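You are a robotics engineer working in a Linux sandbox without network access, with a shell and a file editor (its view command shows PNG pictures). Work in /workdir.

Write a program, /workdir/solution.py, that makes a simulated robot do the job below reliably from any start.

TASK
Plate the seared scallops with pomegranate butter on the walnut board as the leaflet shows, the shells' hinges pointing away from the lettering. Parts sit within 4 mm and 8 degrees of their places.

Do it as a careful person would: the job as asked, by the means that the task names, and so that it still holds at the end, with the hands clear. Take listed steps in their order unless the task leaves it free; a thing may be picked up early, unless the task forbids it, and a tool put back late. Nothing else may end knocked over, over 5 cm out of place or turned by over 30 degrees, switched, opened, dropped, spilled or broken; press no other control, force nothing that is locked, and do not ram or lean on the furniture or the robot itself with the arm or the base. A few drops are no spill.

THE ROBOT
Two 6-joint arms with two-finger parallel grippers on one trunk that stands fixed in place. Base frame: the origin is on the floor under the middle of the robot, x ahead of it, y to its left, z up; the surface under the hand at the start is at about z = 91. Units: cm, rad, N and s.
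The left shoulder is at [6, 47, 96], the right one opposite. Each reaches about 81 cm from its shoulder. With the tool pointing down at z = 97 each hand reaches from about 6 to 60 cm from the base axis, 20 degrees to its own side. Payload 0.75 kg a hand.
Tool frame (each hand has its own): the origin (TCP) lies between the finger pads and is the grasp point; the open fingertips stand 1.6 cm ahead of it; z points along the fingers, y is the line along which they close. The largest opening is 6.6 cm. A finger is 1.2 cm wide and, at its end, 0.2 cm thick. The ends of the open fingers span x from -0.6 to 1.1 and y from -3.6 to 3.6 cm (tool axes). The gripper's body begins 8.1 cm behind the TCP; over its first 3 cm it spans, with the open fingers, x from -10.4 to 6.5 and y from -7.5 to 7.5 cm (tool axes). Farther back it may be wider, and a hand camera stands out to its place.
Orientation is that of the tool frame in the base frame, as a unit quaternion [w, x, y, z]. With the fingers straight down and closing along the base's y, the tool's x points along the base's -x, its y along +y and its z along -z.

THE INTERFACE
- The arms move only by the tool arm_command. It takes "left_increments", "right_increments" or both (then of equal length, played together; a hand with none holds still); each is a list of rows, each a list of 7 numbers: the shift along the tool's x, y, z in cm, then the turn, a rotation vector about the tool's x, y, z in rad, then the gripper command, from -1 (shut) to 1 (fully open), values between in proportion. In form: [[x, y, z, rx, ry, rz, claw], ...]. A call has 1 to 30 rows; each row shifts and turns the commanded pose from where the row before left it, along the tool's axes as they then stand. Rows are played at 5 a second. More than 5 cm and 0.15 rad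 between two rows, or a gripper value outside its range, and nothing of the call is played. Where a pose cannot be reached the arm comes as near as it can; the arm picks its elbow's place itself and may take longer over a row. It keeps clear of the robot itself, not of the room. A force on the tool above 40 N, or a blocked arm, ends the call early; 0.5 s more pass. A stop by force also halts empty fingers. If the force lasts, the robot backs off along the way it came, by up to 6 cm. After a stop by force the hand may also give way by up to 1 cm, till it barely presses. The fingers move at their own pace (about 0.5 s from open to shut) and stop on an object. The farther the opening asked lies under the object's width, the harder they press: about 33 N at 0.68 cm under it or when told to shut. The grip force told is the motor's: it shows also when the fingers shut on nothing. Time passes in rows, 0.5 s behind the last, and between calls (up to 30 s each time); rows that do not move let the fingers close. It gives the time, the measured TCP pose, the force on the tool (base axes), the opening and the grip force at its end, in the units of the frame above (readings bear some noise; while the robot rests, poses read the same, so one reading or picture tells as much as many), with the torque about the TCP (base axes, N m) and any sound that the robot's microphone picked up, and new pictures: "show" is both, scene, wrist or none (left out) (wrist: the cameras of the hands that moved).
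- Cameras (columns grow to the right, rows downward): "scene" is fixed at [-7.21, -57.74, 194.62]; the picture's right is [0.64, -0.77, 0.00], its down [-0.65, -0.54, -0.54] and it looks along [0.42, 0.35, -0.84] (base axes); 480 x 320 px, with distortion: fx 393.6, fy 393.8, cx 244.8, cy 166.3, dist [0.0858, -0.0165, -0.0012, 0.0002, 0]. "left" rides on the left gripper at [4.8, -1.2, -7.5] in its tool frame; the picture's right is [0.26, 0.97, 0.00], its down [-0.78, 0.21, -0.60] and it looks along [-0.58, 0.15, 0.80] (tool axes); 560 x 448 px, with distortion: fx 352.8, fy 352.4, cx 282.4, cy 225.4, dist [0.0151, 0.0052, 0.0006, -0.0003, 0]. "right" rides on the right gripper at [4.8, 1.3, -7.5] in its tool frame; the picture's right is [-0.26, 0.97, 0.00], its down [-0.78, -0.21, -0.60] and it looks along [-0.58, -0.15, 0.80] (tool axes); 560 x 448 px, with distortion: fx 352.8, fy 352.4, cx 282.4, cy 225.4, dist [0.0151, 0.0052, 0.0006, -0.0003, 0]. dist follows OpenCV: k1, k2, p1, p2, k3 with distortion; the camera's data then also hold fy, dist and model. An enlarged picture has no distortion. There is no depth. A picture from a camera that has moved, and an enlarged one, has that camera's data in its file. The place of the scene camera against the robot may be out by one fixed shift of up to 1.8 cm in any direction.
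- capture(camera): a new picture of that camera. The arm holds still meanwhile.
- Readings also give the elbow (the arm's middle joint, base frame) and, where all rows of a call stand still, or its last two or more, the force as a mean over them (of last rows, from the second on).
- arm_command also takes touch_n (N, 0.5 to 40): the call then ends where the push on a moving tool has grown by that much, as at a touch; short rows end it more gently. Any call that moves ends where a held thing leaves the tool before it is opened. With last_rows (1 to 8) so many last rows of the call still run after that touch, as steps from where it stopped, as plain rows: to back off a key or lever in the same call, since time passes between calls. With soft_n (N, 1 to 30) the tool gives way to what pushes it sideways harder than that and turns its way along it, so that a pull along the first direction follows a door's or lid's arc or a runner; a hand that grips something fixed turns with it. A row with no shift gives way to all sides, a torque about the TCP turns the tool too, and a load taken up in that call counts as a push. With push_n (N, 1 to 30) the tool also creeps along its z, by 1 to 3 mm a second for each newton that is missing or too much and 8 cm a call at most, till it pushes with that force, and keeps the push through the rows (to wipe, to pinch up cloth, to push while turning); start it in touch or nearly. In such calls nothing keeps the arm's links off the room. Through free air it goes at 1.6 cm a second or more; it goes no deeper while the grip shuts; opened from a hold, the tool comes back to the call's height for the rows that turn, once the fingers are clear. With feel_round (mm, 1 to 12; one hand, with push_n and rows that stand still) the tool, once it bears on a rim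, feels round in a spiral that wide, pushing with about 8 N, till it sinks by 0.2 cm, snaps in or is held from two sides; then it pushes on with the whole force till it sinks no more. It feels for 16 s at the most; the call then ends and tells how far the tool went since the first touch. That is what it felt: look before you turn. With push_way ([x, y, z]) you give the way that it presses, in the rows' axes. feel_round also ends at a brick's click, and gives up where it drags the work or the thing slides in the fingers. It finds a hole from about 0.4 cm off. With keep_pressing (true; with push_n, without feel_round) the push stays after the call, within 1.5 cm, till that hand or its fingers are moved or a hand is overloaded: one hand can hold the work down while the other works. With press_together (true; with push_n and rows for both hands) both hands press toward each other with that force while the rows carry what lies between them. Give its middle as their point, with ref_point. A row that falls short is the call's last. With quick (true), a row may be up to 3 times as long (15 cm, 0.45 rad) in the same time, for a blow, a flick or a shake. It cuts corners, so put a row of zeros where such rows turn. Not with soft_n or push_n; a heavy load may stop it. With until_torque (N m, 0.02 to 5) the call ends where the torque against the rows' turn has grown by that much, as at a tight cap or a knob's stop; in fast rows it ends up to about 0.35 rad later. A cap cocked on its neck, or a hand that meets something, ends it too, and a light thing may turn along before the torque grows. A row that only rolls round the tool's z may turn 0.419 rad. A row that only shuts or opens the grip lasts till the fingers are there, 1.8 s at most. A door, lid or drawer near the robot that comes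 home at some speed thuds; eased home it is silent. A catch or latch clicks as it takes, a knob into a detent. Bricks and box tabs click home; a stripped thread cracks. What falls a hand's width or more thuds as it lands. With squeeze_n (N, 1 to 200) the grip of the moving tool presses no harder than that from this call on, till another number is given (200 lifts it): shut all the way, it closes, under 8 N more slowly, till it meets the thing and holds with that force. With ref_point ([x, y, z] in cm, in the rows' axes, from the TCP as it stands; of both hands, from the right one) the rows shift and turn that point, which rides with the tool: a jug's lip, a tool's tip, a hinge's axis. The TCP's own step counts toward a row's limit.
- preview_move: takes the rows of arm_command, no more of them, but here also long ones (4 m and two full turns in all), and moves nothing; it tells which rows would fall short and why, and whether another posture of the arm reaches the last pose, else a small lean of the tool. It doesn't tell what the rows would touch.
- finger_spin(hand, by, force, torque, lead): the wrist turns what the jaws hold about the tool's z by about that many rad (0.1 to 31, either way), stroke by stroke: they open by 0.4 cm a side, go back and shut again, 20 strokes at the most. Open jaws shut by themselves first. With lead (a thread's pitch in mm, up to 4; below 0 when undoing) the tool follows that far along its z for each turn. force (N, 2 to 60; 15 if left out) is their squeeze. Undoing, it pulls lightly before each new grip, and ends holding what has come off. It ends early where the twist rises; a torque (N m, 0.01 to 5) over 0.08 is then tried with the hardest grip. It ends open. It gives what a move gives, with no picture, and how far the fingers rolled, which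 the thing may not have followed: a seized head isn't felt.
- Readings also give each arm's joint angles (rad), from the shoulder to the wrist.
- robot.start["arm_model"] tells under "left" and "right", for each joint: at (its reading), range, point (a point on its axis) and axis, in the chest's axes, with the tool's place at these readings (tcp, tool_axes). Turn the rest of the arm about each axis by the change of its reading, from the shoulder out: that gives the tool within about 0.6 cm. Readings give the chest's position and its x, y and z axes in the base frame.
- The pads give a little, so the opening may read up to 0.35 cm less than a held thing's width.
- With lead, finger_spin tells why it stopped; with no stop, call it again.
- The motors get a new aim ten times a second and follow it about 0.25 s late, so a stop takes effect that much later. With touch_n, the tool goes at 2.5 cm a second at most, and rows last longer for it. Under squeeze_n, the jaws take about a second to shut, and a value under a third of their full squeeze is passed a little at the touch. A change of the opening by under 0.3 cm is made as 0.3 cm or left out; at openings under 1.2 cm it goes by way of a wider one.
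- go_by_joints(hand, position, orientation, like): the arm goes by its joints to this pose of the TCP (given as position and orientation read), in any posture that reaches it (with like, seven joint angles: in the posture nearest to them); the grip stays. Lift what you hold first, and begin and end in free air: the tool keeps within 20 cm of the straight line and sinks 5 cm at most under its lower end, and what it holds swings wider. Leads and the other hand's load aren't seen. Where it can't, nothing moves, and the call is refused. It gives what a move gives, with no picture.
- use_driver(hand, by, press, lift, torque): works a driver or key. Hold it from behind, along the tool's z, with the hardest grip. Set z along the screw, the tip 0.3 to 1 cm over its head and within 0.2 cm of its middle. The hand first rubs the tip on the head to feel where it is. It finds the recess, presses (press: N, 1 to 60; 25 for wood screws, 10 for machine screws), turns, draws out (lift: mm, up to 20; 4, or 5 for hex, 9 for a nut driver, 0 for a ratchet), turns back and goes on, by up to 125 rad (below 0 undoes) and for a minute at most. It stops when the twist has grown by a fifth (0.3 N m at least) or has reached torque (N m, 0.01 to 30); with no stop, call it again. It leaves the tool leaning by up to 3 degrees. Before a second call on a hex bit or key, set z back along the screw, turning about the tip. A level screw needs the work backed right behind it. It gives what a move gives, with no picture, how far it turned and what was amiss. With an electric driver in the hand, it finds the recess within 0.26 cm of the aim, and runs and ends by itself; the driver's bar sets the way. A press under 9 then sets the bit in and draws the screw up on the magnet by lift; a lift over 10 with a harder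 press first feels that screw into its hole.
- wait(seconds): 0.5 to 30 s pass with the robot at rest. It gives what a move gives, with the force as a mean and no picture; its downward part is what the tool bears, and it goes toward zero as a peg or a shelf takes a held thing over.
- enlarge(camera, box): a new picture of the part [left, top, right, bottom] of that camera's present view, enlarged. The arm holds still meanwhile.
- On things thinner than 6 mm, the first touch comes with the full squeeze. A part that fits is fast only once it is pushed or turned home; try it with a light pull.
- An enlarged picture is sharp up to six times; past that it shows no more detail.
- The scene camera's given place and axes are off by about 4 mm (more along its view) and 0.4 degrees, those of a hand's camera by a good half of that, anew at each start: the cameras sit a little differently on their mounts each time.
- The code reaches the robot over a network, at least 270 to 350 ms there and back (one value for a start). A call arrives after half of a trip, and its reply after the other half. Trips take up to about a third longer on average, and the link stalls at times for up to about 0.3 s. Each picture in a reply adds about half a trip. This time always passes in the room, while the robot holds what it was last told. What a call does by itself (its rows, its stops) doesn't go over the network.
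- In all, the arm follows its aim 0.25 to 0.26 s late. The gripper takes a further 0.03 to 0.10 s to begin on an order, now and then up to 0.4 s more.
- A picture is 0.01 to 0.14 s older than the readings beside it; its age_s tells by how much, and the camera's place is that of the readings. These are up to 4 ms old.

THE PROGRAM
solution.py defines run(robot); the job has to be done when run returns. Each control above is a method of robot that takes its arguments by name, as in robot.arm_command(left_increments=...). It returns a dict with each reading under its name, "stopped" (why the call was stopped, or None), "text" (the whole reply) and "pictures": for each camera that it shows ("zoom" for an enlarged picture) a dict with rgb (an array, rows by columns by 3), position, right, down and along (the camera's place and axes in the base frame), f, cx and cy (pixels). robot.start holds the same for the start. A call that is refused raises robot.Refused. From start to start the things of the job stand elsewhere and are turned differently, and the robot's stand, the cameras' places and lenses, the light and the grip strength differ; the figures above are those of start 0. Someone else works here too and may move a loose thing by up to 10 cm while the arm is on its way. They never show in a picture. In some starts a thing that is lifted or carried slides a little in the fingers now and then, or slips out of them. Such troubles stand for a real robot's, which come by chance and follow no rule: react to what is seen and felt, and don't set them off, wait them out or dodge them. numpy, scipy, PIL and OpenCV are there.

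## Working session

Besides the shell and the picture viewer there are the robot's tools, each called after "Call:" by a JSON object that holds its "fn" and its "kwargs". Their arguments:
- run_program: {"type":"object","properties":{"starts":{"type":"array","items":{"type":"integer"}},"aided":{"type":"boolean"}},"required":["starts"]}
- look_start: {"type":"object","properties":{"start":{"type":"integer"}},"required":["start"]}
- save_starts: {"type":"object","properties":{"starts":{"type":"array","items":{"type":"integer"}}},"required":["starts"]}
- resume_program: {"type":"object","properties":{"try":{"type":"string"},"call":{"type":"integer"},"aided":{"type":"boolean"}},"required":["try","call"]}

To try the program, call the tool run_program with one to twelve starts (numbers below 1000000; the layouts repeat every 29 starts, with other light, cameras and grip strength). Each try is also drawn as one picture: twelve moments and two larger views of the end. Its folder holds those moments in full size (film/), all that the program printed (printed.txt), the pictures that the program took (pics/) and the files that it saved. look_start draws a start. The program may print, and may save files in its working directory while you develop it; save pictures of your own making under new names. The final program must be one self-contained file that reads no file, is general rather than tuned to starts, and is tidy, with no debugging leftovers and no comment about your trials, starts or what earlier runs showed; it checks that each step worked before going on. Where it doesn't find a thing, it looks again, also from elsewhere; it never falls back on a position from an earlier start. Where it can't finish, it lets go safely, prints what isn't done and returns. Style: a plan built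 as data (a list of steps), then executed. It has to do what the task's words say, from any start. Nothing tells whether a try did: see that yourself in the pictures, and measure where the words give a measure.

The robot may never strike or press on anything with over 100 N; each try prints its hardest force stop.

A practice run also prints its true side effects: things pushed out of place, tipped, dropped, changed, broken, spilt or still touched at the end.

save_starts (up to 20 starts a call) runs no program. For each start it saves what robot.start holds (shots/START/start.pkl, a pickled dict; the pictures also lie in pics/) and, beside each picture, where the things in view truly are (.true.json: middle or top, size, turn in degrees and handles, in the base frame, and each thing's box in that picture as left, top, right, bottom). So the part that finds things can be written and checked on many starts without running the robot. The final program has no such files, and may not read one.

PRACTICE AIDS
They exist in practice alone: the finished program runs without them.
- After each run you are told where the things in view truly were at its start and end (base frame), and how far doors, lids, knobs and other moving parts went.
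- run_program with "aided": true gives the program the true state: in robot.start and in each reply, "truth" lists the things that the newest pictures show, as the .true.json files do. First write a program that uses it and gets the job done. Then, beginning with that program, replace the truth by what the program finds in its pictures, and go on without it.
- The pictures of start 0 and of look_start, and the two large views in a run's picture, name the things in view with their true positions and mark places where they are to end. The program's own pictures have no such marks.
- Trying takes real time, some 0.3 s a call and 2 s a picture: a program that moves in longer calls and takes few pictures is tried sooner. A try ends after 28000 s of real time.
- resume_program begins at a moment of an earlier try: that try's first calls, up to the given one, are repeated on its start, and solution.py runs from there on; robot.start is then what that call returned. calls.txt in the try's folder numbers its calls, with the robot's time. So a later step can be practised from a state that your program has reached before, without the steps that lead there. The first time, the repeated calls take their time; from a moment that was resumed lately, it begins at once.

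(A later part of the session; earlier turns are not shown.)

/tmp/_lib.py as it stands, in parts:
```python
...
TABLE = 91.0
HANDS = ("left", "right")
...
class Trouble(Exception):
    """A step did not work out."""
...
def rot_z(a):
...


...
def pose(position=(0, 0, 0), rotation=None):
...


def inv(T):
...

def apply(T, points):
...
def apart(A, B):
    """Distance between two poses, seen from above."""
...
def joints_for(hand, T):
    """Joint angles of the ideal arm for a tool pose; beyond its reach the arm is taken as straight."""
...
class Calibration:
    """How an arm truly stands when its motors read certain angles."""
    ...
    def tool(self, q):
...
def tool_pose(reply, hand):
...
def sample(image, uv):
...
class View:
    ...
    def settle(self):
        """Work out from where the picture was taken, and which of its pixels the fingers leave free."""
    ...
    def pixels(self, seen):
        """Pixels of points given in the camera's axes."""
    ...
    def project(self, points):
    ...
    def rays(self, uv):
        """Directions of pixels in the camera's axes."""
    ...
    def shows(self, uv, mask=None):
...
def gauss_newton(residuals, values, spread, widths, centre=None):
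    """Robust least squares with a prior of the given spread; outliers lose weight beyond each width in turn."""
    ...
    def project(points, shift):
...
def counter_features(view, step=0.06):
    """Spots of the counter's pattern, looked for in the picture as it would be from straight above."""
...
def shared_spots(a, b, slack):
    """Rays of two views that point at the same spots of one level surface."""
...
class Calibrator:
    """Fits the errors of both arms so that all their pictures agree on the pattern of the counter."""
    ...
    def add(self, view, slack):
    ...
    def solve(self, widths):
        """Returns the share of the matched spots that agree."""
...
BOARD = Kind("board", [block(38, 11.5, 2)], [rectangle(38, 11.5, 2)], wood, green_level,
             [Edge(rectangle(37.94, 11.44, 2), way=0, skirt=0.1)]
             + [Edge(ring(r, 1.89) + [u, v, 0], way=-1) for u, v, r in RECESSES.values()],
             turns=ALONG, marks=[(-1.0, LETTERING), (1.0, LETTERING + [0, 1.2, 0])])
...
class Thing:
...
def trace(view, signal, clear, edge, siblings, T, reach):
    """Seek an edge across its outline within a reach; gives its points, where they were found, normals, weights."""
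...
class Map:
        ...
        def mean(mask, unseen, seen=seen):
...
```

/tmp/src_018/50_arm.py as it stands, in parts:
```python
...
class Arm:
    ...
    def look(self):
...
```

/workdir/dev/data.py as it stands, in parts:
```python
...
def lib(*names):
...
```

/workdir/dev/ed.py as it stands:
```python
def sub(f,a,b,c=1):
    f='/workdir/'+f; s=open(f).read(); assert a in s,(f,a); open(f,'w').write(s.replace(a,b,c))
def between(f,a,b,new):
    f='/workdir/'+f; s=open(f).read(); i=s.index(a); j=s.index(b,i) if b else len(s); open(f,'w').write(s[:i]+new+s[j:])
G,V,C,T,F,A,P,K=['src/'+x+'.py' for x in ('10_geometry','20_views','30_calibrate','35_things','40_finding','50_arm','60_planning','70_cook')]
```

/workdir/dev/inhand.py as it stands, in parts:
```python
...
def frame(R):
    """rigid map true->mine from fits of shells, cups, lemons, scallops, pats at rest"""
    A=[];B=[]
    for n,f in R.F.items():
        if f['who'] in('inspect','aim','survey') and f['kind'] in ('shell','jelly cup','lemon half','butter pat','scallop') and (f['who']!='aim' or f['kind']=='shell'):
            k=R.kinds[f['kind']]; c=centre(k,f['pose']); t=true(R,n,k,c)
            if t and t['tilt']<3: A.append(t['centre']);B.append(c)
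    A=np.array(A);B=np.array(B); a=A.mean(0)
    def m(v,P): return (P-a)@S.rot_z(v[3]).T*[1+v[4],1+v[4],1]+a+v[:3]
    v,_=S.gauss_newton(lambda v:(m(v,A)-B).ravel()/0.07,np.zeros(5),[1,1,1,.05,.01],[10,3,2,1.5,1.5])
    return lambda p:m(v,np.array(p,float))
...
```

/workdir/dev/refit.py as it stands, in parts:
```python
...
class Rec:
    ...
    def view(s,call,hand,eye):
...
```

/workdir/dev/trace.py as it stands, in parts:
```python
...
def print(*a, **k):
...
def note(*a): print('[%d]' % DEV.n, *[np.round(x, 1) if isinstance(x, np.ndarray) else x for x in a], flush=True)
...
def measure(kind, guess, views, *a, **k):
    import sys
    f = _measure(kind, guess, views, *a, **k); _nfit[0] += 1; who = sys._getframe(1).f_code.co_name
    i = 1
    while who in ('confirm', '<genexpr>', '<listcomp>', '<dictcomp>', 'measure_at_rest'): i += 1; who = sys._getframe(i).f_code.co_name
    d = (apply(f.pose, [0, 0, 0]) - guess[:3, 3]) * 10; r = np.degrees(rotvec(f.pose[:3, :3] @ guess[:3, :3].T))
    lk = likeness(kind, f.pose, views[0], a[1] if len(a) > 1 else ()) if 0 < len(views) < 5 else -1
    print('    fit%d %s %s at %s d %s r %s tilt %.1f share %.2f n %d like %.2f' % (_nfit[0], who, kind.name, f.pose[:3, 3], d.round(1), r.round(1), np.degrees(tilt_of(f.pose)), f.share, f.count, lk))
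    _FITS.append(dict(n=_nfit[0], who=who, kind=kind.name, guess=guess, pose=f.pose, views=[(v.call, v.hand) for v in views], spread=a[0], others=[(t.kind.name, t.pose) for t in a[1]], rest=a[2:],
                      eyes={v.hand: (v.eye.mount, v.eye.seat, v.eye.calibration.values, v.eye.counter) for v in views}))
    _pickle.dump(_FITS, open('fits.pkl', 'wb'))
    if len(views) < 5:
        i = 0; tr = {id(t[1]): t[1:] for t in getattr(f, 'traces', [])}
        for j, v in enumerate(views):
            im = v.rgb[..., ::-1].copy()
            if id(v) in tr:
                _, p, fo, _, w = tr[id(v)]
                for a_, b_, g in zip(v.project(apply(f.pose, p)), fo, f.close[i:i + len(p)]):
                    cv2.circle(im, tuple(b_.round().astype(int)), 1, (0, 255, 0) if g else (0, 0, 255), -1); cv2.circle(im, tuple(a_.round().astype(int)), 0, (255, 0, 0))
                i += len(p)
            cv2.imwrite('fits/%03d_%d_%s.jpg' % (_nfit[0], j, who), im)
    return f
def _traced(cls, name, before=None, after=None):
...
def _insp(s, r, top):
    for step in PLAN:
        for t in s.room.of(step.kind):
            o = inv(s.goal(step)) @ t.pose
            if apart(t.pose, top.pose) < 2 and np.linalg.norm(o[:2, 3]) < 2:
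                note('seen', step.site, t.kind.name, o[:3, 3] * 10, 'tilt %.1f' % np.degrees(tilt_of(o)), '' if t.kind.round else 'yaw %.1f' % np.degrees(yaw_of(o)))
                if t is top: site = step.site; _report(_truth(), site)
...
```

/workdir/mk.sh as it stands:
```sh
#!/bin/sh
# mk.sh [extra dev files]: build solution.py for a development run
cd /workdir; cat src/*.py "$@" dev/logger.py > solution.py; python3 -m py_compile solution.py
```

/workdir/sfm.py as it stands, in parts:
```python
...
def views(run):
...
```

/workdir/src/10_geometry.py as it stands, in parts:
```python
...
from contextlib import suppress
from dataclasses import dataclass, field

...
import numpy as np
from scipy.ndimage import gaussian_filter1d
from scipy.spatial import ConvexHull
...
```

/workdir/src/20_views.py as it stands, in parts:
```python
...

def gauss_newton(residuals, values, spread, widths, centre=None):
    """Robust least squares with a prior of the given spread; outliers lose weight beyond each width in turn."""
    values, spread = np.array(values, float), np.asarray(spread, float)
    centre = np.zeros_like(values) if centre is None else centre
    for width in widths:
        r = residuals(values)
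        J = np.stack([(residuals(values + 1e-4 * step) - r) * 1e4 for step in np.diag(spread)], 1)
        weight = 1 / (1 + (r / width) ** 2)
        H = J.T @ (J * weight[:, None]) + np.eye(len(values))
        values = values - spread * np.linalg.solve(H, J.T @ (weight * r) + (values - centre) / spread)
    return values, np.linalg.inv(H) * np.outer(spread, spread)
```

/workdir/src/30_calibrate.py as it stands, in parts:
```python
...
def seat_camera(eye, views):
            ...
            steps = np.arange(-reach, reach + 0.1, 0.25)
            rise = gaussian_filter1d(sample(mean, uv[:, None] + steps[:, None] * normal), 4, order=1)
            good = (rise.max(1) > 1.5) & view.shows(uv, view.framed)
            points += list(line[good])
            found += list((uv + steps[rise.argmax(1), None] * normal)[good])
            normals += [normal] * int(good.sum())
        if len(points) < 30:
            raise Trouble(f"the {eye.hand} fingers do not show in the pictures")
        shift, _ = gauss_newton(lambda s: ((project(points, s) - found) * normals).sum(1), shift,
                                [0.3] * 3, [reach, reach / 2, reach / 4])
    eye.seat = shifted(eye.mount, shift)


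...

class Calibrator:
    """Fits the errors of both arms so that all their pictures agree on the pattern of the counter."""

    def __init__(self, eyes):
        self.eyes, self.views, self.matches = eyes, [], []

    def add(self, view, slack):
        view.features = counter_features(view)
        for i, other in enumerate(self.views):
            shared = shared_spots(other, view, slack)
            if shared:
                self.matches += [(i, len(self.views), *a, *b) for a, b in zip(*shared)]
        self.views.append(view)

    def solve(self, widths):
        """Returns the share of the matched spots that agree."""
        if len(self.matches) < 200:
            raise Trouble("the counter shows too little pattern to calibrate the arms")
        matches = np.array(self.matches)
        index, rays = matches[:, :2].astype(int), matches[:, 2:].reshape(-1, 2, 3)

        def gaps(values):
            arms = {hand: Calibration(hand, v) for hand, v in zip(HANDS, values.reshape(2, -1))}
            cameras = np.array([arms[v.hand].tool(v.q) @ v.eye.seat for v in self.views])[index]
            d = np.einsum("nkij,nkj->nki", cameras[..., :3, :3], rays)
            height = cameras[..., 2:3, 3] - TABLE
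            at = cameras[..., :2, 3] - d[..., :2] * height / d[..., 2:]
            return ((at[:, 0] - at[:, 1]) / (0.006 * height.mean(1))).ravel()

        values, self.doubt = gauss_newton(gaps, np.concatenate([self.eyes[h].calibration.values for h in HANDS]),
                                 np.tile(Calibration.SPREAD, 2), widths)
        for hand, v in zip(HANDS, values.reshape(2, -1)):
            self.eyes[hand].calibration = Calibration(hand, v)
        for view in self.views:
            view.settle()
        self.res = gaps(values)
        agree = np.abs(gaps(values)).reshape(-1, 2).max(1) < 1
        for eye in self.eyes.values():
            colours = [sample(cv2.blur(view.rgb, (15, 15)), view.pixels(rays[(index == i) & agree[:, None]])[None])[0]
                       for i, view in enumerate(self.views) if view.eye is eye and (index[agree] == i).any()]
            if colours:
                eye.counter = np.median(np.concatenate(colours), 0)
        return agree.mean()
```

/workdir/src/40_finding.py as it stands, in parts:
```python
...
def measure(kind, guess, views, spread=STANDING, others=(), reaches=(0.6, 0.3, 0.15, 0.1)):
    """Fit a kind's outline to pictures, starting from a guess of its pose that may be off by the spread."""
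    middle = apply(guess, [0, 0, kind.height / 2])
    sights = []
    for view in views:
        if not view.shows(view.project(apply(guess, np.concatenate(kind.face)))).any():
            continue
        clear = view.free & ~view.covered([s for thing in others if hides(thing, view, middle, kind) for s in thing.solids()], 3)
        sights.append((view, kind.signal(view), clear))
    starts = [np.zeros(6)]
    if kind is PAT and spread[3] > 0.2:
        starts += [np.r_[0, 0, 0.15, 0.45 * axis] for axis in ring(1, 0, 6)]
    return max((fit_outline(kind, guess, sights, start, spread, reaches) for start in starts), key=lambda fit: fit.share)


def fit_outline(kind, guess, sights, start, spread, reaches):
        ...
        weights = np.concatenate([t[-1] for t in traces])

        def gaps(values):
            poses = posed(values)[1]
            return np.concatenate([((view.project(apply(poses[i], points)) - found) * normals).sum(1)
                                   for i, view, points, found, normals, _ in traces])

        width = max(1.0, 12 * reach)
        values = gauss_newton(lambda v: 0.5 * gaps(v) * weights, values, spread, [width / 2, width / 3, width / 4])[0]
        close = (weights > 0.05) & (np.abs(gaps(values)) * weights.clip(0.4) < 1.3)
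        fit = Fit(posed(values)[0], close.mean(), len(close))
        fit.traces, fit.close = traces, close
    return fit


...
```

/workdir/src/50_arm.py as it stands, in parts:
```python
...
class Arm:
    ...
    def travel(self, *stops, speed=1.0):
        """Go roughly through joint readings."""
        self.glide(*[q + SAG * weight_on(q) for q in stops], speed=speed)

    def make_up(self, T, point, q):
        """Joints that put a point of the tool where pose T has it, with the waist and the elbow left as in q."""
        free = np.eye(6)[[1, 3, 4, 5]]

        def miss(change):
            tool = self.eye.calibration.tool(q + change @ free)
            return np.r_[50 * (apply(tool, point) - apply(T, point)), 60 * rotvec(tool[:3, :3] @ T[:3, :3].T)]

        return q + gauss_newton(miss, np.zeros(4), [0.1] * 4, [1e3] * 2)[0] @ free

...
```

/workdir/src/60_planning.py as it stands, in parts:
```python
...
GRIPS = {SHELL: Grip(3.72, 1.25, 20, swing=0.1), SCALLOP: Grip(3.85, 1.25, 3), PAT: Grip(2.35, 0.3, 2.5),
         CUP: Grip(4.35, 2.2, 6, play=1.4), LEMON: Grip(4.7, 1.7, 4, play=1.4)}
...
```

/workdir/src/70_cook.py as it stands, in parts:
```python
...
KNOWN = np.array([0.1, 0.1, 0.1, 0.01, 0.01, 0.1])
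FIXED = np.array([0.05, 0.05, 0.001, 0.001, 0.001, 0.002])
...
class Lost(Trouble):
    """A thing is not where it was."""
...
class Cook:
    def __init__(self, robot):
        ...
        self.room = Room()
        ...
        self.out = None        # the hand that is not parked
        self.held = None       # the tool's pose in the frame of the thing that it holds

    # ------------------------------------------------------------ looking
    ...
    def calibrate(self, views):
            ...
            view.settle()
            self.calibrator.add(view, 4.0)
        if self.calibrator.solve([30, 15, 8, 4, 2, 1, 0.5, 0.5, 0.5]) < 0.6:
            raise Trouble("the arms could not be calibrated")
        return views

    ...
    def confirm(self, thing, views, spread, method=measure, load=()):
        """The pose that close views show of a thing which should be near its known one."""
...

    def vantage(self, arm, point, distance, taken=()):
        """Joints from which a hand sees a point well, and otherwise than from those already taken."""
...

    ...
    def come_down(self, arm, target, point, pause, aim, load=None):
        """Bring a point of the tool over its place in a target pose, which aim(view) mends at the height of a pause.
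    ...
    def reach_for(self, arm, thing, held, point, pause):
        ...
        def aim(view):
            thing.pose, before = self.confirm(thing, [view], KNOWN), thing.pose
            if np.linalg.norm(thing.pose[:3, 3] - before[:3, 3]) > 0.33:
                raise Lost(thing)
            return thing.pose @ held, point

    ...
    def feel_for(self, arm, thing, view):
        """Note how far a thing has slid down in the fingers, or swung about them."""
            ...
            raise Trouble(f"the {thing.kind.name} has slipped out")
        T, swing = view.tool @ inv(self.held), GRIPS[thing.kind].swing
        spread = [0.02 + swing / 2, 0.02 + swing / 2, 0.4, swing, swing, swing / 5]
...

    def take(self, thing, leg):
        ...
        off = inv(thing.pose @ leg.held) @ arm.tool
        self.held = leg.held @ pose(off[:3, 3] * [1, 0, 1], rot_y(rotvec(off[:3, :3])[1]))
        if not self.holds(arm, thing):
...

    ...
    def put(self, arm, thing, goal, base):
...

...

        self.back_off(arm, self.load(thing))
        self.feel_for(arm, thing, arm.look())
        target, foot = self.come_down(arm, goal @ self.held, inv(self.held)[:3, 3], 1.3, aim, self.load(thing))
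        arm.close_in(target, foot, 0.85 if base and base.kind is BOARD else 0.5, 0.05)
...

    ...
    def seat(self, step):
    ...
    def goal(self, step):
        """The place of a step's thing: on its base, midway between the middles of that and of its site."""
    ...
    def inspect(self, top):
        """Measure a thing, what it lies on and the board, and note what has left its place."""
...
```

```bash
cd /workdir/dev; cat > recal2.py <<'E'
from refit import *
S=lib('10_','20_','30_','35_','40_')
for run in sys.argv[1:]:
  R=Rec(S,run); eyes={}
  for f in R.F.values():
    for h,e in f['eyes'].items(): eyes[h]=e
  calls=[(i,h) for i,(n,k,r) in enumerate(R.L) if n=='capture' for h in r['pictures'] if h!='scene']
  V=[R.view(i,h,eyes[h]) for i,h in calls]
  E={h:[v for v in V if v.hand==h][0].eye for h in S.HANDS}
  for v in V: v.eye=E[v.hand]
  C=S.Calibrator(E)
  use=[(c,v) for j,(c,v) in enumerate(zip(calls,V)) if j<22 or v.hand=='right' or j%3==0]
  for j,(c,v) in enumerate(use): C.add(v,4.0 if j<22 else 1.5)
  print(run,len(C.matches),C.solve([8,4,2,1,.5,.5,.5,.3,.3]))
  Mx=np.array(C.matches); M=Mx[:,:2].astype(int); rays=Mx[:,2:].reshape(-1,2,3); res=np.abs(C.res).reshape(-1,2).max(1)
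  cams=np.array([v.camera for c,v in use])
  for j,(c,v) in enumerate(use):
    m=(M==j).any(1)
    if m.sum()>40 and np.median(res[m])>.33:
        def g(dq):
            cs=cams.copy(); cs[j]=v.eye.calibration.tool(v.q+dq)@v.eye.seat; cs=cs[M[m]]
            d=np.einsum("nkij,nkj->nki",cs[...,:3,:3],rays[m]); h=cs[...,2:3,3]-91; at=cs[...,:2,3]-d[...,:2]*h/d[...,2:]
            return ((at[:,0]-at[:,1])/(0.006*h.mean(1))).ravel()
        dq,_=S.gauss_newton(g,np.zeros(6),[.01]*6,[5,3,1,.5,.3])
        r0=R.L[c[0]][2]; p=r0['pictures'][c[1]]; prev=R.L[c[0]-1][2]
        mv=S.joints_for(c[1],S.tool_pose(prev,c[1]))-v.q; nx=R.L[c[0]+1]
        print(j,c,v.tool[:3,3].round(0),v.q,'n',m.sum(),'res %.2f -> %.2f'%(np.median(res[m]),np.median(np.abs(g(dq)).reshape(-1,2).max(1))),'dq',np.degrees(dq),'age',p.get('age_s'),'moved since',np.degrees(mv))
E
time python3 recal2.py ../runs/018_start1 ../runs/018_start12 ../runs/018_start14 ../runs/017_start8
```

```text
../runs/018_start1 8060 0.8089330024813896
1 (5, 'left') [ 37.   8. 109.] [-0.93  0.36  0.98  0.03  1.55 -0.13] n 123 res 0.51 -> 0.51 dq [-0.12 -0.02 -0.    0.11  0.04 -0.08] age 0.104 moved since [ 0.08 -0.04  0.12 -0.1  -0.05  0.15]
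3 (9, 'left') [ 40.  23. 109.] [-0.63  0.22  1.17  0.    1.74 -0.38] n 444 res 4.85 -> 4.01 dq [-0.31 -0.24  0.58  0.33 -0.33  0.14] age 0.127 moved since [-0.02 -0.06  0.08  0.08 -0.09 -0.03]
18 (41, 'right') [ 30.   2. 109.] [ 1.13  0.51  0.76 -0.05  1.57  0.17] n 335 res 3.04 -> 2.58 dq [-0.19  0.15  0.01  0.3  -0.13 -0.03] age 0.118 moved since [-0.03 -0.15  0.29  0.03 -0.05 -0.01]
19 (43, 'right') [ 36.  -5. 109.] [ 1.    0.5   0.76 -0.12  1.72  0.62] n 556 res 0.38 -> 1.07 dq [ 0.66  0.31  0.35 -1.03 -0.16  0.08] age 0.125 moved since [-0.04 -0.1   0.17  0.08 -0.1  -0.  ]
24 (100, 'left') [ 43.  17. 101.] [-0.7   0.44  1.13  0.01  1.59  2.41] n 103 res 7.31 -> 6.53 dq [ 0.12  0.49  0.07 -0.25 -0.28 -0.25] age 0.118 moved since [ 0.17  0.2  -0.31 -0.1   0.18  0.17]
28 (173, 'left') [30. 26. 96.] [-0.71 -0.11  2.03  0.    1.14  0.04] n 101 res 0.36 -> 0.95 dq [ 0.19  0.79 -0.18  0.27 -0.05  0.2 ] age 0.101 moved since [ 0.09  0.03 -0.02 -0.09  0.04  0.21]
29 (188, 'left') [ 43.  26. 103.] [-0.53  0.22  1.37  0.    1.52  0.13] n 286 res 0.46 -> 1.47 dq [ 0.08 -0.85  1.46  0.07 -1.15  0.93] age 0.122 moved since [ 0.05 -0.07  0.12 -0.04 -0.11  0.09]
30 (204, 'left') [30. 19. 98.] [-0.87  0.01  1.83  0.01  1.18  0.04] n 56 res 16.25 -> 1.09 dq [-1.17  1.01 -0.41  0.99 -1.15  1.4 ] age 0.109 moved since [ 0.08 -0.07  0.16 -0.09 -0.18  0.14]
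31 (220, 'left') [ 44.  18. 102.] [-0.58  0.4   1.14 -0.2   1.58  1.48] n 183 res 8.35 -> 5.34 dq [-0.16  0.73  0.04  0.56 -0.51  0.42] age 0.13 moved since [ 0.02  0.08 -0.27  0.03  0.06  0.04]
33 (255, 'left') [ 43.  10. 103.] [-0.72  0.61  0.77 -0.2   1.69 -1.83] n 257 res 3.82 -> 3.00 dq [-0.23  0.2  -0.07  0.43 -0.13 -0.32] age 0.107 moved since [ 0.02  0.13 -0.26 -0.01  0.07 -0.02]
36 (316, 'left') [ 42.  10. 103.] [-0.8   0.42  1.1  -0.05  1.41  0.22] n 176 res 3.14 -> 2.72 dq [-0.15  0.05 -0.18  0.19  0.16 -0.23] age 0.12 moved since [ 0.09 -0.    0.02 -0.08 -0.    0.21]
38 (348, 'left') [ 43.  10. 103.] [-0.72  0.62  0.76 -0.2   1.69 -1.84] n 258 res 4.24 -> 2.65 dq [-0.37  0.35 -0.16  0.76 -0.22 -0.52] age 0.105 moved since [-0.01  0.35 -0.64 -0.03  0.28 -0.02]
41 (406, 'left') [ 43.  17. 105.] [-0.7   0.41  1.03  0.01  1.68 -0.03] n 356 res 7.96 -> 7.34 dq [-0.57 -0.52  0.04  0.7   0.66 -0.03] age 0.115 moved since [0.   0.   0.02 0.06 0.01 0.02]
45 (440, 'left') [ 43.  10. 105.] [-0.73  0.63  0.67 -0.2   1.77 -1.85] n 431 res 0.63 -> 1.05 dq [-0.09  0.18 -0.16  0.19  0.04 -0.12] age 0.127 moved since [ 0.05  0.35 -0.62 -0.09  0.29 -0.04]
55 (530, 'right') [ 39.  -6. 102.] [ 0.89  0.45  1.1   0.01  1.37 -0.11] n 112 res 0.33 -> 0.21 dq [ 0.01  0.03 -0.06  0.05  0.07 -0.09] age 0.123 moved since [ 0.03 -0.13  0.24  0.04 -0.2   0.02]
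57 (541, 'left') [ 41.  16. 105.] [-0.83  0.38  1.09  0.22  1.64  1.6 ] n 752 res 0.59 -> 0.46 dq [ 0.06 -0.04  0.04 -0.05 -0.    0.09] age 0.113 moved since [ 0.22 -0.11  0.13 -0.07 -0.06  0.34]
58 (547, 'left') [ 37.   6. 110.] [-1.1   0.55  0.7   0.45  1.79  1.78] n 813 res 0.37 -> 0.39 dq [-0.12 -0.13  0.21  0.16 -0.01 -0.26] age 0.112 moved since [ 0.16  0.11 -0.24 -0.1   0.05  0.2 ]
../runs/018_start12 8973 0.9609940933912849
24 (108, 'left') [ 54.  17. 102.] [-0.59  0.66  0.73  0.09  1.59 -0.56] n 86 res 9.00 -> 1.99 dq [-0.04  0.12  0.88 -0.18  1.13 -0.27] age 0.049 moved since [-0.03  0.14 -0.3   0.03  0.22 -0.06]
27 (157, 'left') [40. 27. 98.] [-0.54 -0.03  1.91  0.    0.99 -0.06] n 85 res 0.36 -> 0.18 dq [ 0.    0.03  0.   -0.01  0.02  0.  ] age 0.047 moved since [-0.08  0.08 -0.06  0.04  0.   -0.15]
32 (245, 'left') [36.  5. 96.] [-0.91  0.4   1.37 -0.1   1.14  0.39] n 110 res 0.41 -> 0.21 dq [-0.01 -0.02  0.03 -0.02  0.04  0.02] age 0.02 moved since [-0.05  0.23 -0.35  0.05  0.07 -0.11]
47 (434, 'right') [ 52.  -6. 105.] [ 0.66  0.5   1.03  0.26  1.01 -0.46] n 49 res 0.44 -> 0.28 dq [ 0.19  0.14 -0.1  -0.1  -0.18 -0.02] age 0.043 moved since [ 0.08  0.03 -0.16 -0.03  0.13  0.05]
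48 (440, 'right') [ 57. -13.  96.] [ 0.71  0.63  1.06 -0.41  1.05  0.85] n 63 res 0.45 -> 0.26 dq [-0.03 -0.   -0.01  0.01 -0.02 -0.  ] age 0.028 moved since [ 0.01 -0.01 -0.02 -0.02 -0.05  0.06]
49 (445, 'right') [ 57. -13.  97.] [ 0.71  0.62  1.05 -0.41  1.06  0.85] n 58 res 0.49 -> 0.24 dq [ 0.05 -0.    0.01 -0.04  0.04  0.04] age 0.041 moved since [ 0.04  0.01 -0.05  0.02  0.09 -0.01]
54 (475, 'left') [ 53.  11. 104.] [-0.58  0.6   0.81 -0.2   1.36 -2.64] n 465 res 0.33 -> 0.50 dq [ 0.2  -0.02  0.28 -0.38 -0.03 -0.33] age 0.022 moved since [-0.25 -0.13  0.18  0.1   0.05 -0.09]
../runs/018_start14 10341 0.9498114302291848
7 (17, 'left') [ 38.  48. 110.] [-0.09 -0.05  1.5   0.2   1.77  1.16] n 787 res 0.33 -> 0.19 dq [ 0.01  0.02 -0.07 -0.01  0.01  0.02] age 0.02 moved since [ 0.11 -0.04  0.04 -0.01 -0.02  0.15]
24 (104, 'left') [ 50.  31. 102.] [-0.3   0.24  1.4  -0.13  1.3  -2.31] n 600 res 0.33 -> 0.29 dq [ 0.02  0.07 -0.09 -0.02  0.03 -0.08] age 0.03 moved since [ 0.14  0.05 -0.04 -0.1  -0.02  0.08]
31 (208, 'left') [50. 30. 98.] [-0.37  0.19  1.63  0.    0.96 -0.31] n 50 res 0.48 -> 0.32 dq [-0.07 -0.15  0.01 -0.14  0.08 -0.01] age 0.028 moved since [-0.04  0.02 -0.08  0.04  0.05 -0.1 ]
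33 (251, 'left') [ 49.  21. 103.] [-0.6   0.36  1.2   0.14  1.36 -0.56] n 67 res 8.43 -> 1.08 dq [-1.37 -2.5  -0.38 -1.38  1.32 -1.06] age 0.042 moved since [ 0.03  0.1  -0.15 -0.03  0.16  0.  ]
39 (357, 'left') [ 50.  21. 102.] [-0.55  0.32  1.31  0.03  1.2  -0.04] n 57 res 11.08 -> 2.69 dq [ 0.14  1.02  0.07  0.45 -0.42  0.24] age 0.015 moved since [ 0.01 -0.02  0.02  0.   -0.01 -0.03]
47 (450, 'right') [ 43.   1. 104.] [ 1.03  0.56  0.97 -0.42  1.11  0.82] n 179 res 0.44 -> 0.25 dq [ 0.01 -0.09  0.04  0.04 -0.05 -0.01] age 0.026 moved since [-0.    0.07 -0.35 -0.03  0.07 -0.1 ]
48 (452, 'right') [ 42.  -3. 107.] [ 0.92  0.31  1.25 -0.15  0.96  0.32] n 190 res 3.90 -> 0.78 dq [ 0.05 -0.42  0.08  0.27  0.29  0.01] age 0.033 moved since [-0.05  0.07 -0.01  0.04 -0.05 -0.17]
49 (454, 'right') [ 45.  -1. 104.] [ 0.9   0.42  1.2  -0.15  0.88  0.31] n 150 res 1.82 -> 2.32 dq [ 0.03 -0.02 -0.07  0.02  0.11  0.13] age 0.018 moved since [-0.01  0.12 -0.18  0.04  0.15 -0.05]
51 (458, 'right') [ 47.  -3. 105.] [ 0.75  0.48  1.05  0.24  1.   -0.32] n 97 res 8.08 -> 2.89 dq [-0.44  0.11 -0.23 -0.59 -0.2  -0.31] age 0.037 moved since [-0.03  0.2  -0.28 -0.03  0.25 -0.01]
53 (465, 'right') [ 42. -13.  96.] [ 0.97  0.65  1.06 -0.58  1.65  1.97] n 69 res 0.38 -> 0.21 dq [ 0.01 -0.01  0.04 -0.02  0.05  0.01] age 0.036 moved since [-0.02  0.03 -0.05 -0.04 -0.08  0.03]
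59 (503, 'left') [ 50.  16. 103.] [-0.5   0.44  1.1  -0.33  1.3   0.97] n 353 res 0.39 -> 0.19 dq [ 0.02 -0.08  0.07  0.03  0.04  0.05] age 0.027 moved since [ 0.05 -0.3   0.44 -0.04 -0.03  0.15]
60 (510, 'left') [ 45.   2. 101.] [-0.9   0.55  1.    0.11  1.13 -0.16] n 81 res 0.37 -> 0.32 dq [-0.01 -0.08 -0.    0.    0.14  0.01] age 0.038 moved since [ 0.03 -0.16  0.31 -0.01 -0.24 -0.01]
../runs/017_start8 12109 0.9304649434305062
3 (9, 'left') [ 40.  22. 109.] [-0.64  0.22  1.17  0.    1.75 -0.38] n 516 res 3.34 -> 2.12 dq [-0.66 -0.35  0.42  0.42 -0.05 -0.17] age 0.04 moved since [-0.02 -0.01 -0.03 -0.01  0.05  0.  ]
24 (102, 'left') [ 43.  20. 102.] [-0.65  0.36  1.22  0.07  1.55 -0.6 ] n 70 res 4.19 -> 0.90 dq [ 0.02  0.45 -0.37 -0.04 -0.7  -0.99] age 0.016 moved since [ 0.07 -0.04  0.06 -0.08  0.01 -0.01]
29 (199, 'left') [ 44.  20. 103.] [-0.64  0.36  1.16  0.07  1.59  0.45] n 275 res 0.45 -> 0.40 dq [ 0.3   0.1  -0.22 -0.33  0.23  0.32] age 0.018 moved since [-0.11 -0.17  0.22 -0.09 -0.05 -0.04]
43 (368, 'left') [ 44.  20. 105.] [-0.64  0.37  1.08  0.07  1.67  0.45] n 273 res 0.55 -> 0.57 dq [-0.2  -0.18 -0.2   0.38  0.19 -0.02] age 0.045 moved since [-0.07 -0.15  0.23 -0.11 -0.11 -0.1 ]
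46 (414, 'right') [ 46. -14.  97.] [ 0.94  0.41  1.46 -0.74  1.08  1.55] n 78 res 0.35 -> 0.39 dq [-0.02 -0.01  0.02  0.03 -0.08 -0.15] age 0.038 moved since [ 0.03  0.11 -0.16 -0.01  0.04 -0.06]
47 (421, 'right') [ 46. -14.  98.] [ 0.94  0.39  1.45 -0.75  1.09  1.55] n 54 res 0.58 -> 0.27 dq [-0.07  0.05  0.04  0.02  0.01  0.01] age 0.042 moved since [-0.   -0.05  0.11  0.05 -0.16 -0.05]
49 (438, 'right') [ 43.   0. 102.] [ 0.9   0.59  0.9   0.04  1.18 -0.15] n 82 res 7.47 -> 5.80 dq [ 0.06 -0.43  0.14 -1.72 -0.09 -1.83] age 0.033 moved since [ 0.01  0.1  -0.14  0.08  0.09  0.01]
51 (449, 'right') [ 29. -18.  96.] [ 0.99 -0.14  2.12 -0.21  0.74  0.49] n 177 res 0.35 -> 0.19 dq [ 0.03 -0.02  0.06  0.01 -0.09 -0.03] age 0.05 moved since [ 0.04  0.08 -0.09 -0.06  0.06  0.13]
real	1m4.733s
user	1m9.274s
sys	0m5.878s
```

```bash
cd /workdir/dev; python3 - <<'E'
from ed import *
between(C,"class Calibrator:",None,'''class Calibrator:
    """Fits the errors of both arms so that all their pictures agree on the patterns of the counter and the board."""

    LEVELS = TABLE + np.array([0.0, 2.0])

    def __init__(self, eyes):
        self.eyes, self.views, self.pairs, self.rays = eyes, [], [], []

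    def add(self, view):
        view.features = counter_features(view)
        for i, other in enumerate(self.views):
            shared = shared_spots(other, view, 4.0)
            if shared:
                self.pairs.append((i, len(self.views)))
                self.rays.append(np.stack(shared, 1))
        self.views.append(view)

    def solve(self):
        if sum(map(len, self.rays)) < 200:
            raise Trouble("the counter shows too little pattern to calibrate the arms")
        pair = np.repeat(np.arange(len(self.pairs)), [len(rays) for rays in self.rays])
        index, rays = np.array(self.pairs)[pair], np.concatenate(self.rays)

        def gaps(values, z):
            arms = {hand: Calibration(hand, v) for hand, v in zip(HANDS, values.reshape(2, -1))}
            cameras = np.array([arms[v.hand].tool(v.q) @ v.eye.seat for v in self.views])[index]
            d = np.einsum("nkij,nkj->nki", cameras[..., :3, :3], rays)
            height = cameras[..., 2:3, 3] - np.reshape(z, (-1, 1, 1))
            at = cameras[..., :2, 3] - d[..., :2] * height / d[..., 2:]
            return (at[:, 0] - at[:, 1]) / (0.006 * height.mean(1))

        values, z, used = np.zeros(2 * len(Calibration.SPREAD)), TABLE, np.ones(len(pair), bool)
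        for widths, limit in (((30, 15, 8, 4, 2, 1), 2.0), ((1, 0.5, 0.5), 1.0), ((0.5, 0.4), 0.7), ((0.4, 0.3), 0.7)):
            values = gauss_newton(lambda v: gaps(v, z)[used].ravel(), values, np.tile(Calibration.SPREAD, 2), widths)
            misfit = np.array([ndimage.median(np.linalg.norm(gaps(values, level), axis=1), pair, range(len(self.pairs)))
                               for level in self.LEVELS])
            z, used = self.LEVELS[misfit.argmin(0)][pair], (misfit.min(0) < limit)[pair]
            if used.mean() < 0.5:
                raise Trouble("the arms could not be calibrated")
        for hand, v in zip(HANDS, values.reshape(2, -1)):
            self.eyes[hand].calibration = Calibration(hand, v)
        for view in self.views:
            view.settle()
        self.debug = z, used, misfit
        on_counter = (used & (z == TABLE))[:, None]
        for eye in self.eyes.values():
            colours = [sample(cv2.blur(view.rgb, (15, 15)), view.pixels(rays[(index == i) & on_counter])[None])[0]
                       for i, view in enumerate(self.views) if view.eye is eye and ((index == i) & on_counter).any()]
            if colours:
                eye.counter = np.median(np.concatenate(colours), 0)
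''')
sub(G,"from scipy.ndimage import gaussian_filter1d","from scipy import ndimage\nfrom scipy.ndimage import gaussian_filter1d")
sub(G,"from dataclasses import dataclass, field","from dataclasses import dataclass")
sub(V,"    return values, np.linalg.inv(H) * np.outer(spread, spread)","    return values")
sub(V,"def gauss_newton(residuals, values, spread, widths, centre=None):","def gauss_newton(residuals, values, spread, widths):")
sub(V,"    centre = np.zeros_like(values) if centre is None else centre\n","")
sub(V,"(values - centre) / spread","values / spread")
sub(C,"shift, _ = gauss_newton(lambda s: ((project(points, s) - found) * normals).sum(1), shift,\n                                [0.3] * 3","shift = gauss_newton(lambda s: ((project(points, s) - found) * normals).sum(1), shift,\n                             [0.3] * 3")
sub(F,"width / 4])[0]","width / 4])")
sub(A,"[1e3] * 2)[0] @ free","[1e3] * 2) @ free")
sub('dev/inhand.py',"v,_=S.gauss","v=S.gauss")
sub(K,'''            self.calibrator.add(view, 4.0)
        if self.calibrator.solve([30, 15, 8, 4, 2, 1, 0.5, 0.5, 0.5]) < 0.6:
            raise Trouble("the arms could not be calibrated")
''','''            self.calibrator.add(view)
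        self.calibrator.solve()
''')
E
cat > recal3.py <<'E'
from refit import *
S=lib('10_','20_','30_','35_','40_')
def rigid(A,B):
    a,b=A.mean(0),B.mean(0); H=(A-a)[:,:2].T@(B-b)[:,:2]; t=np.arctan2(H[0,1]-H[1,0],H[0,0]+H[1,1]); b=b.copy(); b[2]=a[2]
    return lambda P:(P-a)@S.rot_z(t).T+b
for run in sys.argv[1:]:
  R=Rec(S,run); eyes={}
  for f in R.F.values():
    for h,e in f['eyes'].items(): eyes[h]=e
  calls=[(i,h) for i,(n,k,r) in enumerate(R.L) if n=='capture' for h in r['pictures'] if h!='scene']
  V=[R.view(i,h,eyes[h]) for i,h in calls]
  E={h:[v for v in V if v.hand==h][0].eye for h in S.HANDS}
  for v in V: v.eye=E[v.hand]
  C=S.Calibrator(E); cal={'old':{h:E[h].calibration for h in S.HANDS}}
  for v in V[:22]: C.add(v)
  C.solve(); cal['new']={h:E[h].calibration for h in S.HANDS}; z,u,mf=C.debug; print(run,'used %.2f board %.2f'%(u.mean(),(u&(z>92)).mean()),len(u),np.percentile(mf.min(0),[50,80,90,95]))
  for j,v in enumerate(V[22:]):
      if v.hand=='right' or j%2==0: C.add(v)
  C.solve(); cal['all']={h:E[h].calibration for h in S.HANDS}; z,u,mf=C.debug; print('   all used %.2f board %.2f'%(u.mean(),(u&(z>92)).mean()),len(u),np.percentile(mf.min(0),[50,80,90,95]))
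  P={k:np.array([c[v.hand].tool(v.q)[:3,3] for v in V]) for k,c in cal.items()}
  for k in ('old','new'):
      d=(rigid(P[k][:22],P['all'][:22])(P[k])-P['all'])*10
      for h in S.HANDS:
          m=np.array([v.hand==h and j>=22 for j,v in enumerate(V)])
          print('  ',k,h,'rms',np.sqrt((d[m]**2).mean(0)),'max',np.abs(d[m]).max(0))
E
time python3 recal3.py ../runs/018_start1 ../runs/018_start12 ../runs/018_start14 ../runs/017_start8
```

```text
../runs/018_start1 used 0.99 board 0.07 3391 [0.18 0.22 0.25 0.28]Traceback (most recent call last):
  File "/workdir/dev/recal3.py", line 19, in <module>
    C.solve(); cal['all']={h:E[h].calibration for h in S.HANDS}; z,u,mf=C.debug; print('   all used %.2f board %.2f'%(u.mean(),(u&(z>92)).mean()),len(u),np.percentile(mf.min(0),[50,80,90,95]))
    ~~~~~~~^^
  File "/tmp/_lib.py", line 431, in solve
    raise Trouble("the arms could not be calibrated")
lib.Trouble: the arms could not be calibrated

real	0m17.723s
user	0m20.916s
sys	0m1.182s
```

```bash
cd /workdir/dev; python3 - <<'E'
from ed import *
sub(C,'''            if used.mean() < 0.5:
                raise Trouble("the arms could not be calibrated")
''','''            if used.mean() < 0.3:
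                raise Trouble("the arms could not be calibrated")
            print('     used',used.mean(),np.percentile(misfit.min(0),[25,50,80,90]))
''')
sub(C,"((30, 15, 8, 4, 2, 1), 2.0)","((30, 15, 8, 4, 2, 2, 1, 1), 3.0)")
E
time python3 recal3.py ../runs/018_start1 ../runs/018_start12 ../runs/018_start14 ../runs/017_start8
```

```text
     used 0.9407254497198466 [0.19 0.28 0.45 1.29]
     used 1.0 [0.14 0.17 0.22 0.27]
     used 0.9893836626363904 [0.14 0.18 0.22 0.24]
     used 0.9893836626363904 [0.14 0.18 0.22 0.25]
../runs/018_start1 used 0.99 board 0.07 3391 [0.18 0.22 0.25 0.28]
     used 0.6997363538716922 [1.13 1.91 5.09 7.72]
     used 0.34049409237379163 [0.88 1.65 6.03 9.29]Traceback (most recent call last):
  File "/workdir/dev/recal3.py", line 19, in <module>
    C.solve(); cal['all']={h:E[h].calibration for h in S.HANDS}; z,u,mf=C.debug; print('   all used %.2f board %.2f'%(u.mean(),(u&(z>92)).mean()),len(u),np.percentile(mf.min(0),[50,80,90,95]))
    ~~~~~~~^^
  File "/tmp/_lib.py", line 431, in solve
    raise Trouble("the arms could not be calibrated")
lib.Trouble: the arms could not be calibrated

real	0m19.786s
user	0m22.769s
sys	0m1.761s
```

```bash
cd /workdir/dev; python3 - <<'E'
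from ed import *
between(C,"        for widths, limit in","        for hand, v in zip(HANDS, values.reshape(2, -1)):\n            self.eyes",'''        for width in (30, 15, 8, 4, 2, 2, 1, 1, 1, 0.5, 0.5, 0.4, 0.3, 0.3):
            values = gauss_newton(lambda v: gaps(v, z)[used].ravel(), values, np.tile(Calibration.SPREAD, 2), [width])
            if width < 8:
                misfit = np.array([ndimage.median(np.linalg.norm(gaps(values, level), axis=1), pair, range(len(self.pairs)))
                                   for level in self.LEVELS])
                z, used = self.LEVELS[misfit.argmin(0)][pair], (misfit.min(0) < 3 * width)[pair]
                print('     used',width,used.mean().round(2),(z>92).mean().round(2),np.percentile(misfit.min(0),[25,50,80,90]))
            if used.mean() < 0.4:
                raise Trouble("the arms could not be calibrated")
''')
E
time python3 recal3.py ../runs/018_start1
```

```text
     used 4 0.99 0.01 [0.45 0.63 1.15 2.96]
     used 2 0.97 0.04 [0.27 0.37 0.81 2.43]
     used 2 0.98 0.05 [0.22 0.3  0.67 1.76]
     used 1 0.95 0.07 [0.18 0.25 0.47 1.05]
     used 1 1.0 0.07 [0.14 0.17 0.22 0.26]
     used 1 1.0 0.07 [0.15 0.18 0.22 0.23]
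     used 0.5 1.0 0.07 [0.15 0.18 0.22 0.24]
     used 0.5 1.0 0.07 [0.14 0.18 0.22 0.24]
     used 0.4 1.0 0.07 [0.14 0.18 0.22 0.24]
     used 0.3 0.99 0.07 [0.14 0.18 0.22 0.24]
     used 0.3 0.99 0.07 [0.14 0.18 0.22 0.25]
../runs/018_start1 used 0.99 board 0.07 3391 [0.18 0.22 0.25 0.28]
     used 4 0.98 0.03 [1.47 2.49 4.57 6.42]
     used 2 0.9 0.02 [1.33 2.18 4.69 6.8 ]
     used 2 0.89 0.02 [1.23 2.   4.78 7.41]
     used 1 0.71 0.03 [1.09 1.86 4.81 7.99]
     used 1 0.73 0.03 [0.97 1.73 5.35 8.89]
     used 1 0.72 0.04 [0.87 1.67 5.89 9.17]
     used 0.5 0.49 0.03 [0.85 1.59 6.19 9.82]
     used 0.5 0.5 0.02 [0.78 1.57 6.48 9.87]
     used 0.4 0.47 0.03 [ 0.7   1.48  7.17 10.16]
     used 0.3 0.51 0.08 [ 0.44  0.92  6.81 11.68]
     used 0.3 0.54 0.08 [ 0.28  0.7   7.48 12.52]
   all used 0.54 board 0.01 10241 [ 0.7   7.48 12.52 15.91]
   old left rms [ 1.53  4.08 19.08] max [ 2.31  8.85 21.04]
   old right rms [1.87 8.85 2.01] max [2.84 9.63 3.5 ]
   new left rms [ 1.83  4.69 18.93] max [ 2.6   9.36 20.79]
   new right rms [2.53 9.32 0.44] max [ 3.69 10.04  0.83]
real	0m19.717s
user	0m22.371s
sys	0m2.245s
```

```bash
cd /workdir/dev; python3 - <<'E'
from ed import *
sub(C,"                print('     used',width,used.mean().round(2),(z>92).mean().round(2),np.percentile(misfit.min(0),[25,50,80,90]))\n","")
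s=open('/workdir/dev/recal3.py').read()
s=s.replace("def rigid","""import inspect,textwrap
src=textwrap.dedent(inspect.getsource(S.Calibrator.solve)).replace('np.zeros(2 * len(Calibration.SPREAD))','np.concatenate([self.eyes[h].calibration.values for h in HANDS])').replace('(30, 15, 8, 4, 2, 2, 1,','(1e-4,').replace('3 * width','max(3*width,.9)').replace('def solve','def warm')
exec(src,S.__dict__)
def rigid""").replace("C.solve(); cal['all']","S.warm(C); cal['all']")
open('/workdir/dev/recal3.py','w').write(s)
E
time python3 recal3.py ../runs/018_start1 ../runs/018_start12 ../runs/018_start14 ../runs/017_start8
```

```text
../runs/018_start1 used 0.99 board 0.07 3391 [0.18 0.22 0.25 0.28]
   all used 0.99 board 0.37 10241 [0.23 0.34 0.46 0.58]
   old left rms [0.61 0.58 0.56] max [1.27 0.93 0.83]
   old right rms [1.36 0.76 2.32] max [2.87 1.45 4.14]
   new left rms [0.24 0.18 0.42] max [0.67 0.59 0.65]
   new right rms [0.28 0.63 0.11] max [0.57 0.72 0.24]
../runs/018_start12 used 1.00 board 0.00 3885 [0.17 0.19 0.22 0.24]
   all used 0.97 board 0.07 9793 [0.22 0.32 0.45 0.64]
   old left rms [0.21 0.22 0.27] max [0.41 0.43 0.43]
   old right rms [0.3  0.1  0.11] max [0.5  0.21 0.25]
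   new left rms [0.21 0.21 0.22] max [0.39 0.46 0.37]
   new right rms [0.3  0.09 0.13] max [0.47 0.2  0.27]
../runs/018_start14 used 0.99 board 0.00 4253 [0.18 0.24 0.26 0.31]
   all used 0.99 board 0.12 14710 [0.26 0.36 0.44 0.55]
   old left rms [0.38 0.34 0.33] max [0.61 0.86 0.75]
   old right rms [0.26 0.09 0.54] max [0.49 0.13 0.88]
   new left rms [0.37 0.33 0.35] max [0.64 0.83 0.75]
   new right rms [0.27 0.07 0.55] max [0.51 0.16 0.9 ]
../runs/017_start8 used 0.99 board 0.03 4015 [0.2  0.24 0.28 0.29]
   all used 0.99 board 0.12 13695 [0.23 0.34 0.42 0.53]
   old left rms [0.32 0.23 0.33] max [0.54 0.51 0.56]
   old right rms [0.42 0.24 0.35] max [0.79 0.45 0.64]
   new left rms [0.29 0.22 0.31] max [0.52 0.48 0.53]
   new right rms [0.47 0.26 0.29] max [0.9  0.52 0.54]
real	1m12.801s
user	1m24.514s
sys	0m4.732s
```

```bash
cd /workdir/dev; python3 - <<'E'
from ed import *
sub(C,"        self.debug = z, used, misfit\n","        self.debug = z, used, misfit\n")
sub(K,"        self.held = None       # the tool's pose in the frame of the thing that it holds\n","        self.gripped = None    # the tool's pose in the frame of the thing that it holds, as the fingers closed\n        self.held = None       # the same as last seen\n")
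sub(K,"T, swing = view.tool @ inv(self.held), GRIPS","T, swing = view.tool @ inv(self.gripped), GRIPS")
sub(K,"        self.held = leg.held @ pose(off","        self.held = self.gripped = leg.held @ pose(off")
sub(K,"        self.feel_for(arm, thing, arm.look())\n        target, foot = self.come_down(arm, goal @ self.held, inv(self.held)[:3, 3], 1.3, aim","        target, foot = self.come_down(arm, goal @ self.held, inv(self.held)[:3, 3], 2.0, aim")
sub(A,"for q in stops], speed=speed)","for q in stops], speed=speed, rest=3)")
sub('dev/trace.py',"o = inv(s.goal(step)) @ t.pose","o = inv(s.seat(step)) @ t.pose")
open('/workdir/dev/trace.py','a').write('''
_traced(Calibrator, 'solve', None, lambda s, r: note('calibrated: used %.2f board %.2f n %d' % (s.debug[1].mean(), (s.debug[0] > 92).mean(), len(s.debug[0])), np.percentile(s.debug[2].min(0), [50, 90]).round(2).tolist()))
''')
E
cd ..; sed -n '/def put/,/def let_go/p' src/70_cook.py; ./mk.sh dev/trace.py
```

```text
    def put(self, arm, thing, goal, base):
        """Set the held thing down at a goal, if its base is still there."""

        def aim(view):
            self.feel_for(arm, thing, view)
            if base and base.kind.edges:
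                seen = self.confirm(base, [view], KNOWN, load=[Thing(thing.kind, view.tool @ inv(self.held))])
                if base.kind is not BOARD and apart(seen, base.pose) > 0.33:
                    raise Lost(base)
            return goal @ self.held, inv(self.held)[:3, 3]

        self.back_off(arm, self.load(thing))
        target, foot = self.come_down(arm, goal @ self.held, inv(self.held)[:3, 3], 2.0, aim, self.load(thing))
        arm.close_in(target, foot, 0.85 if base and base.kind is BOARD else 0.5, 0.05)
        arm.sink(goal[2, 3] + 0.08, foot)
        arm.set_fingers(GRIPS[thing.kind].opening, GRIPS[thing.kind].force)

    def carry(self, thing, leg):
        """Take a thing and set it down; if that fails while it is still held, put it back."""
        arm = self.arms[leg.hand]
        self.take(thing, leg)
        thing.role = None
        self.room.things.remove(thing)
        try:
            self.put(arm, thing, leg.goal, leg.base)
        except Trouble:
            if self.holds(arm, thing):
                self.put(arm, thing, thing.pose, None)
            raise
        finally:
            thing.pose = arm.tool @ inv(self.held)
            self.room.things.append(thing)
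        thing.pose = flat(*thing.pose[:2, 3], leg.goal[2, 3], yaw_of(thing.pose))
        self.back_off(arm)
        self.inspect(thing)

    def let_go(self):
```

```bash
cd /workdir/dev; python3 - <<'E'
from ed import *
sub(F,"        if not view.shows(view.project(apply(guess, np.concatenate(kind.face)))).any():","        if not view.shows(view.project(apply(guess, np.concatenate(kind.face + [e.points for e in kind.edges])))).any():")
sub(K,'''                seen = self.confirm(base, [view], KNOWN, load=[Thing(thing.kind, view.tool @ inv(self.held))])
                if base.kind is not BOARD and apart(seen, base.pose) > 0.33:
                    raise Lost(base)
''','''                self.confirm_unmoved(base, view, [Thing(thing.kind, view.tool @ inv(self.held))])
''')
sub(K,'''            thing.pose, before = self.confirm(thing, [view], KNOWN), thing.pose
            if np.linalg.norm(thing.pose[:3, 3] - before[:3, 3]) > 0.33:
                raise Lost(thing)
''','''            thing.pose = self.confirm_unmoved(thing, view)
''')
sub(K,"    def vantage(",'''    def confirm_unmoved(self, thing, view, load=()):
        """One view can mend a pose a little, but can't tell where a thing has been moved to."""
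        seen = self.confirm(thing, [view], FIXED if thing.kind is BOARD else KNOWN, load=load)
        if np.linalg.norm(seen[:3, 3] - thing.pose[:3, 3]) > 0.33:
            raise Lost(thing)
        return seen

    def vantage(''')
sub('dev/trace.py',"('confirm', ","('confirm', 'confirm_unmoved', ")
E
cd ..; ./mk.sh dev/trace.py
```

```text
(no output)
```

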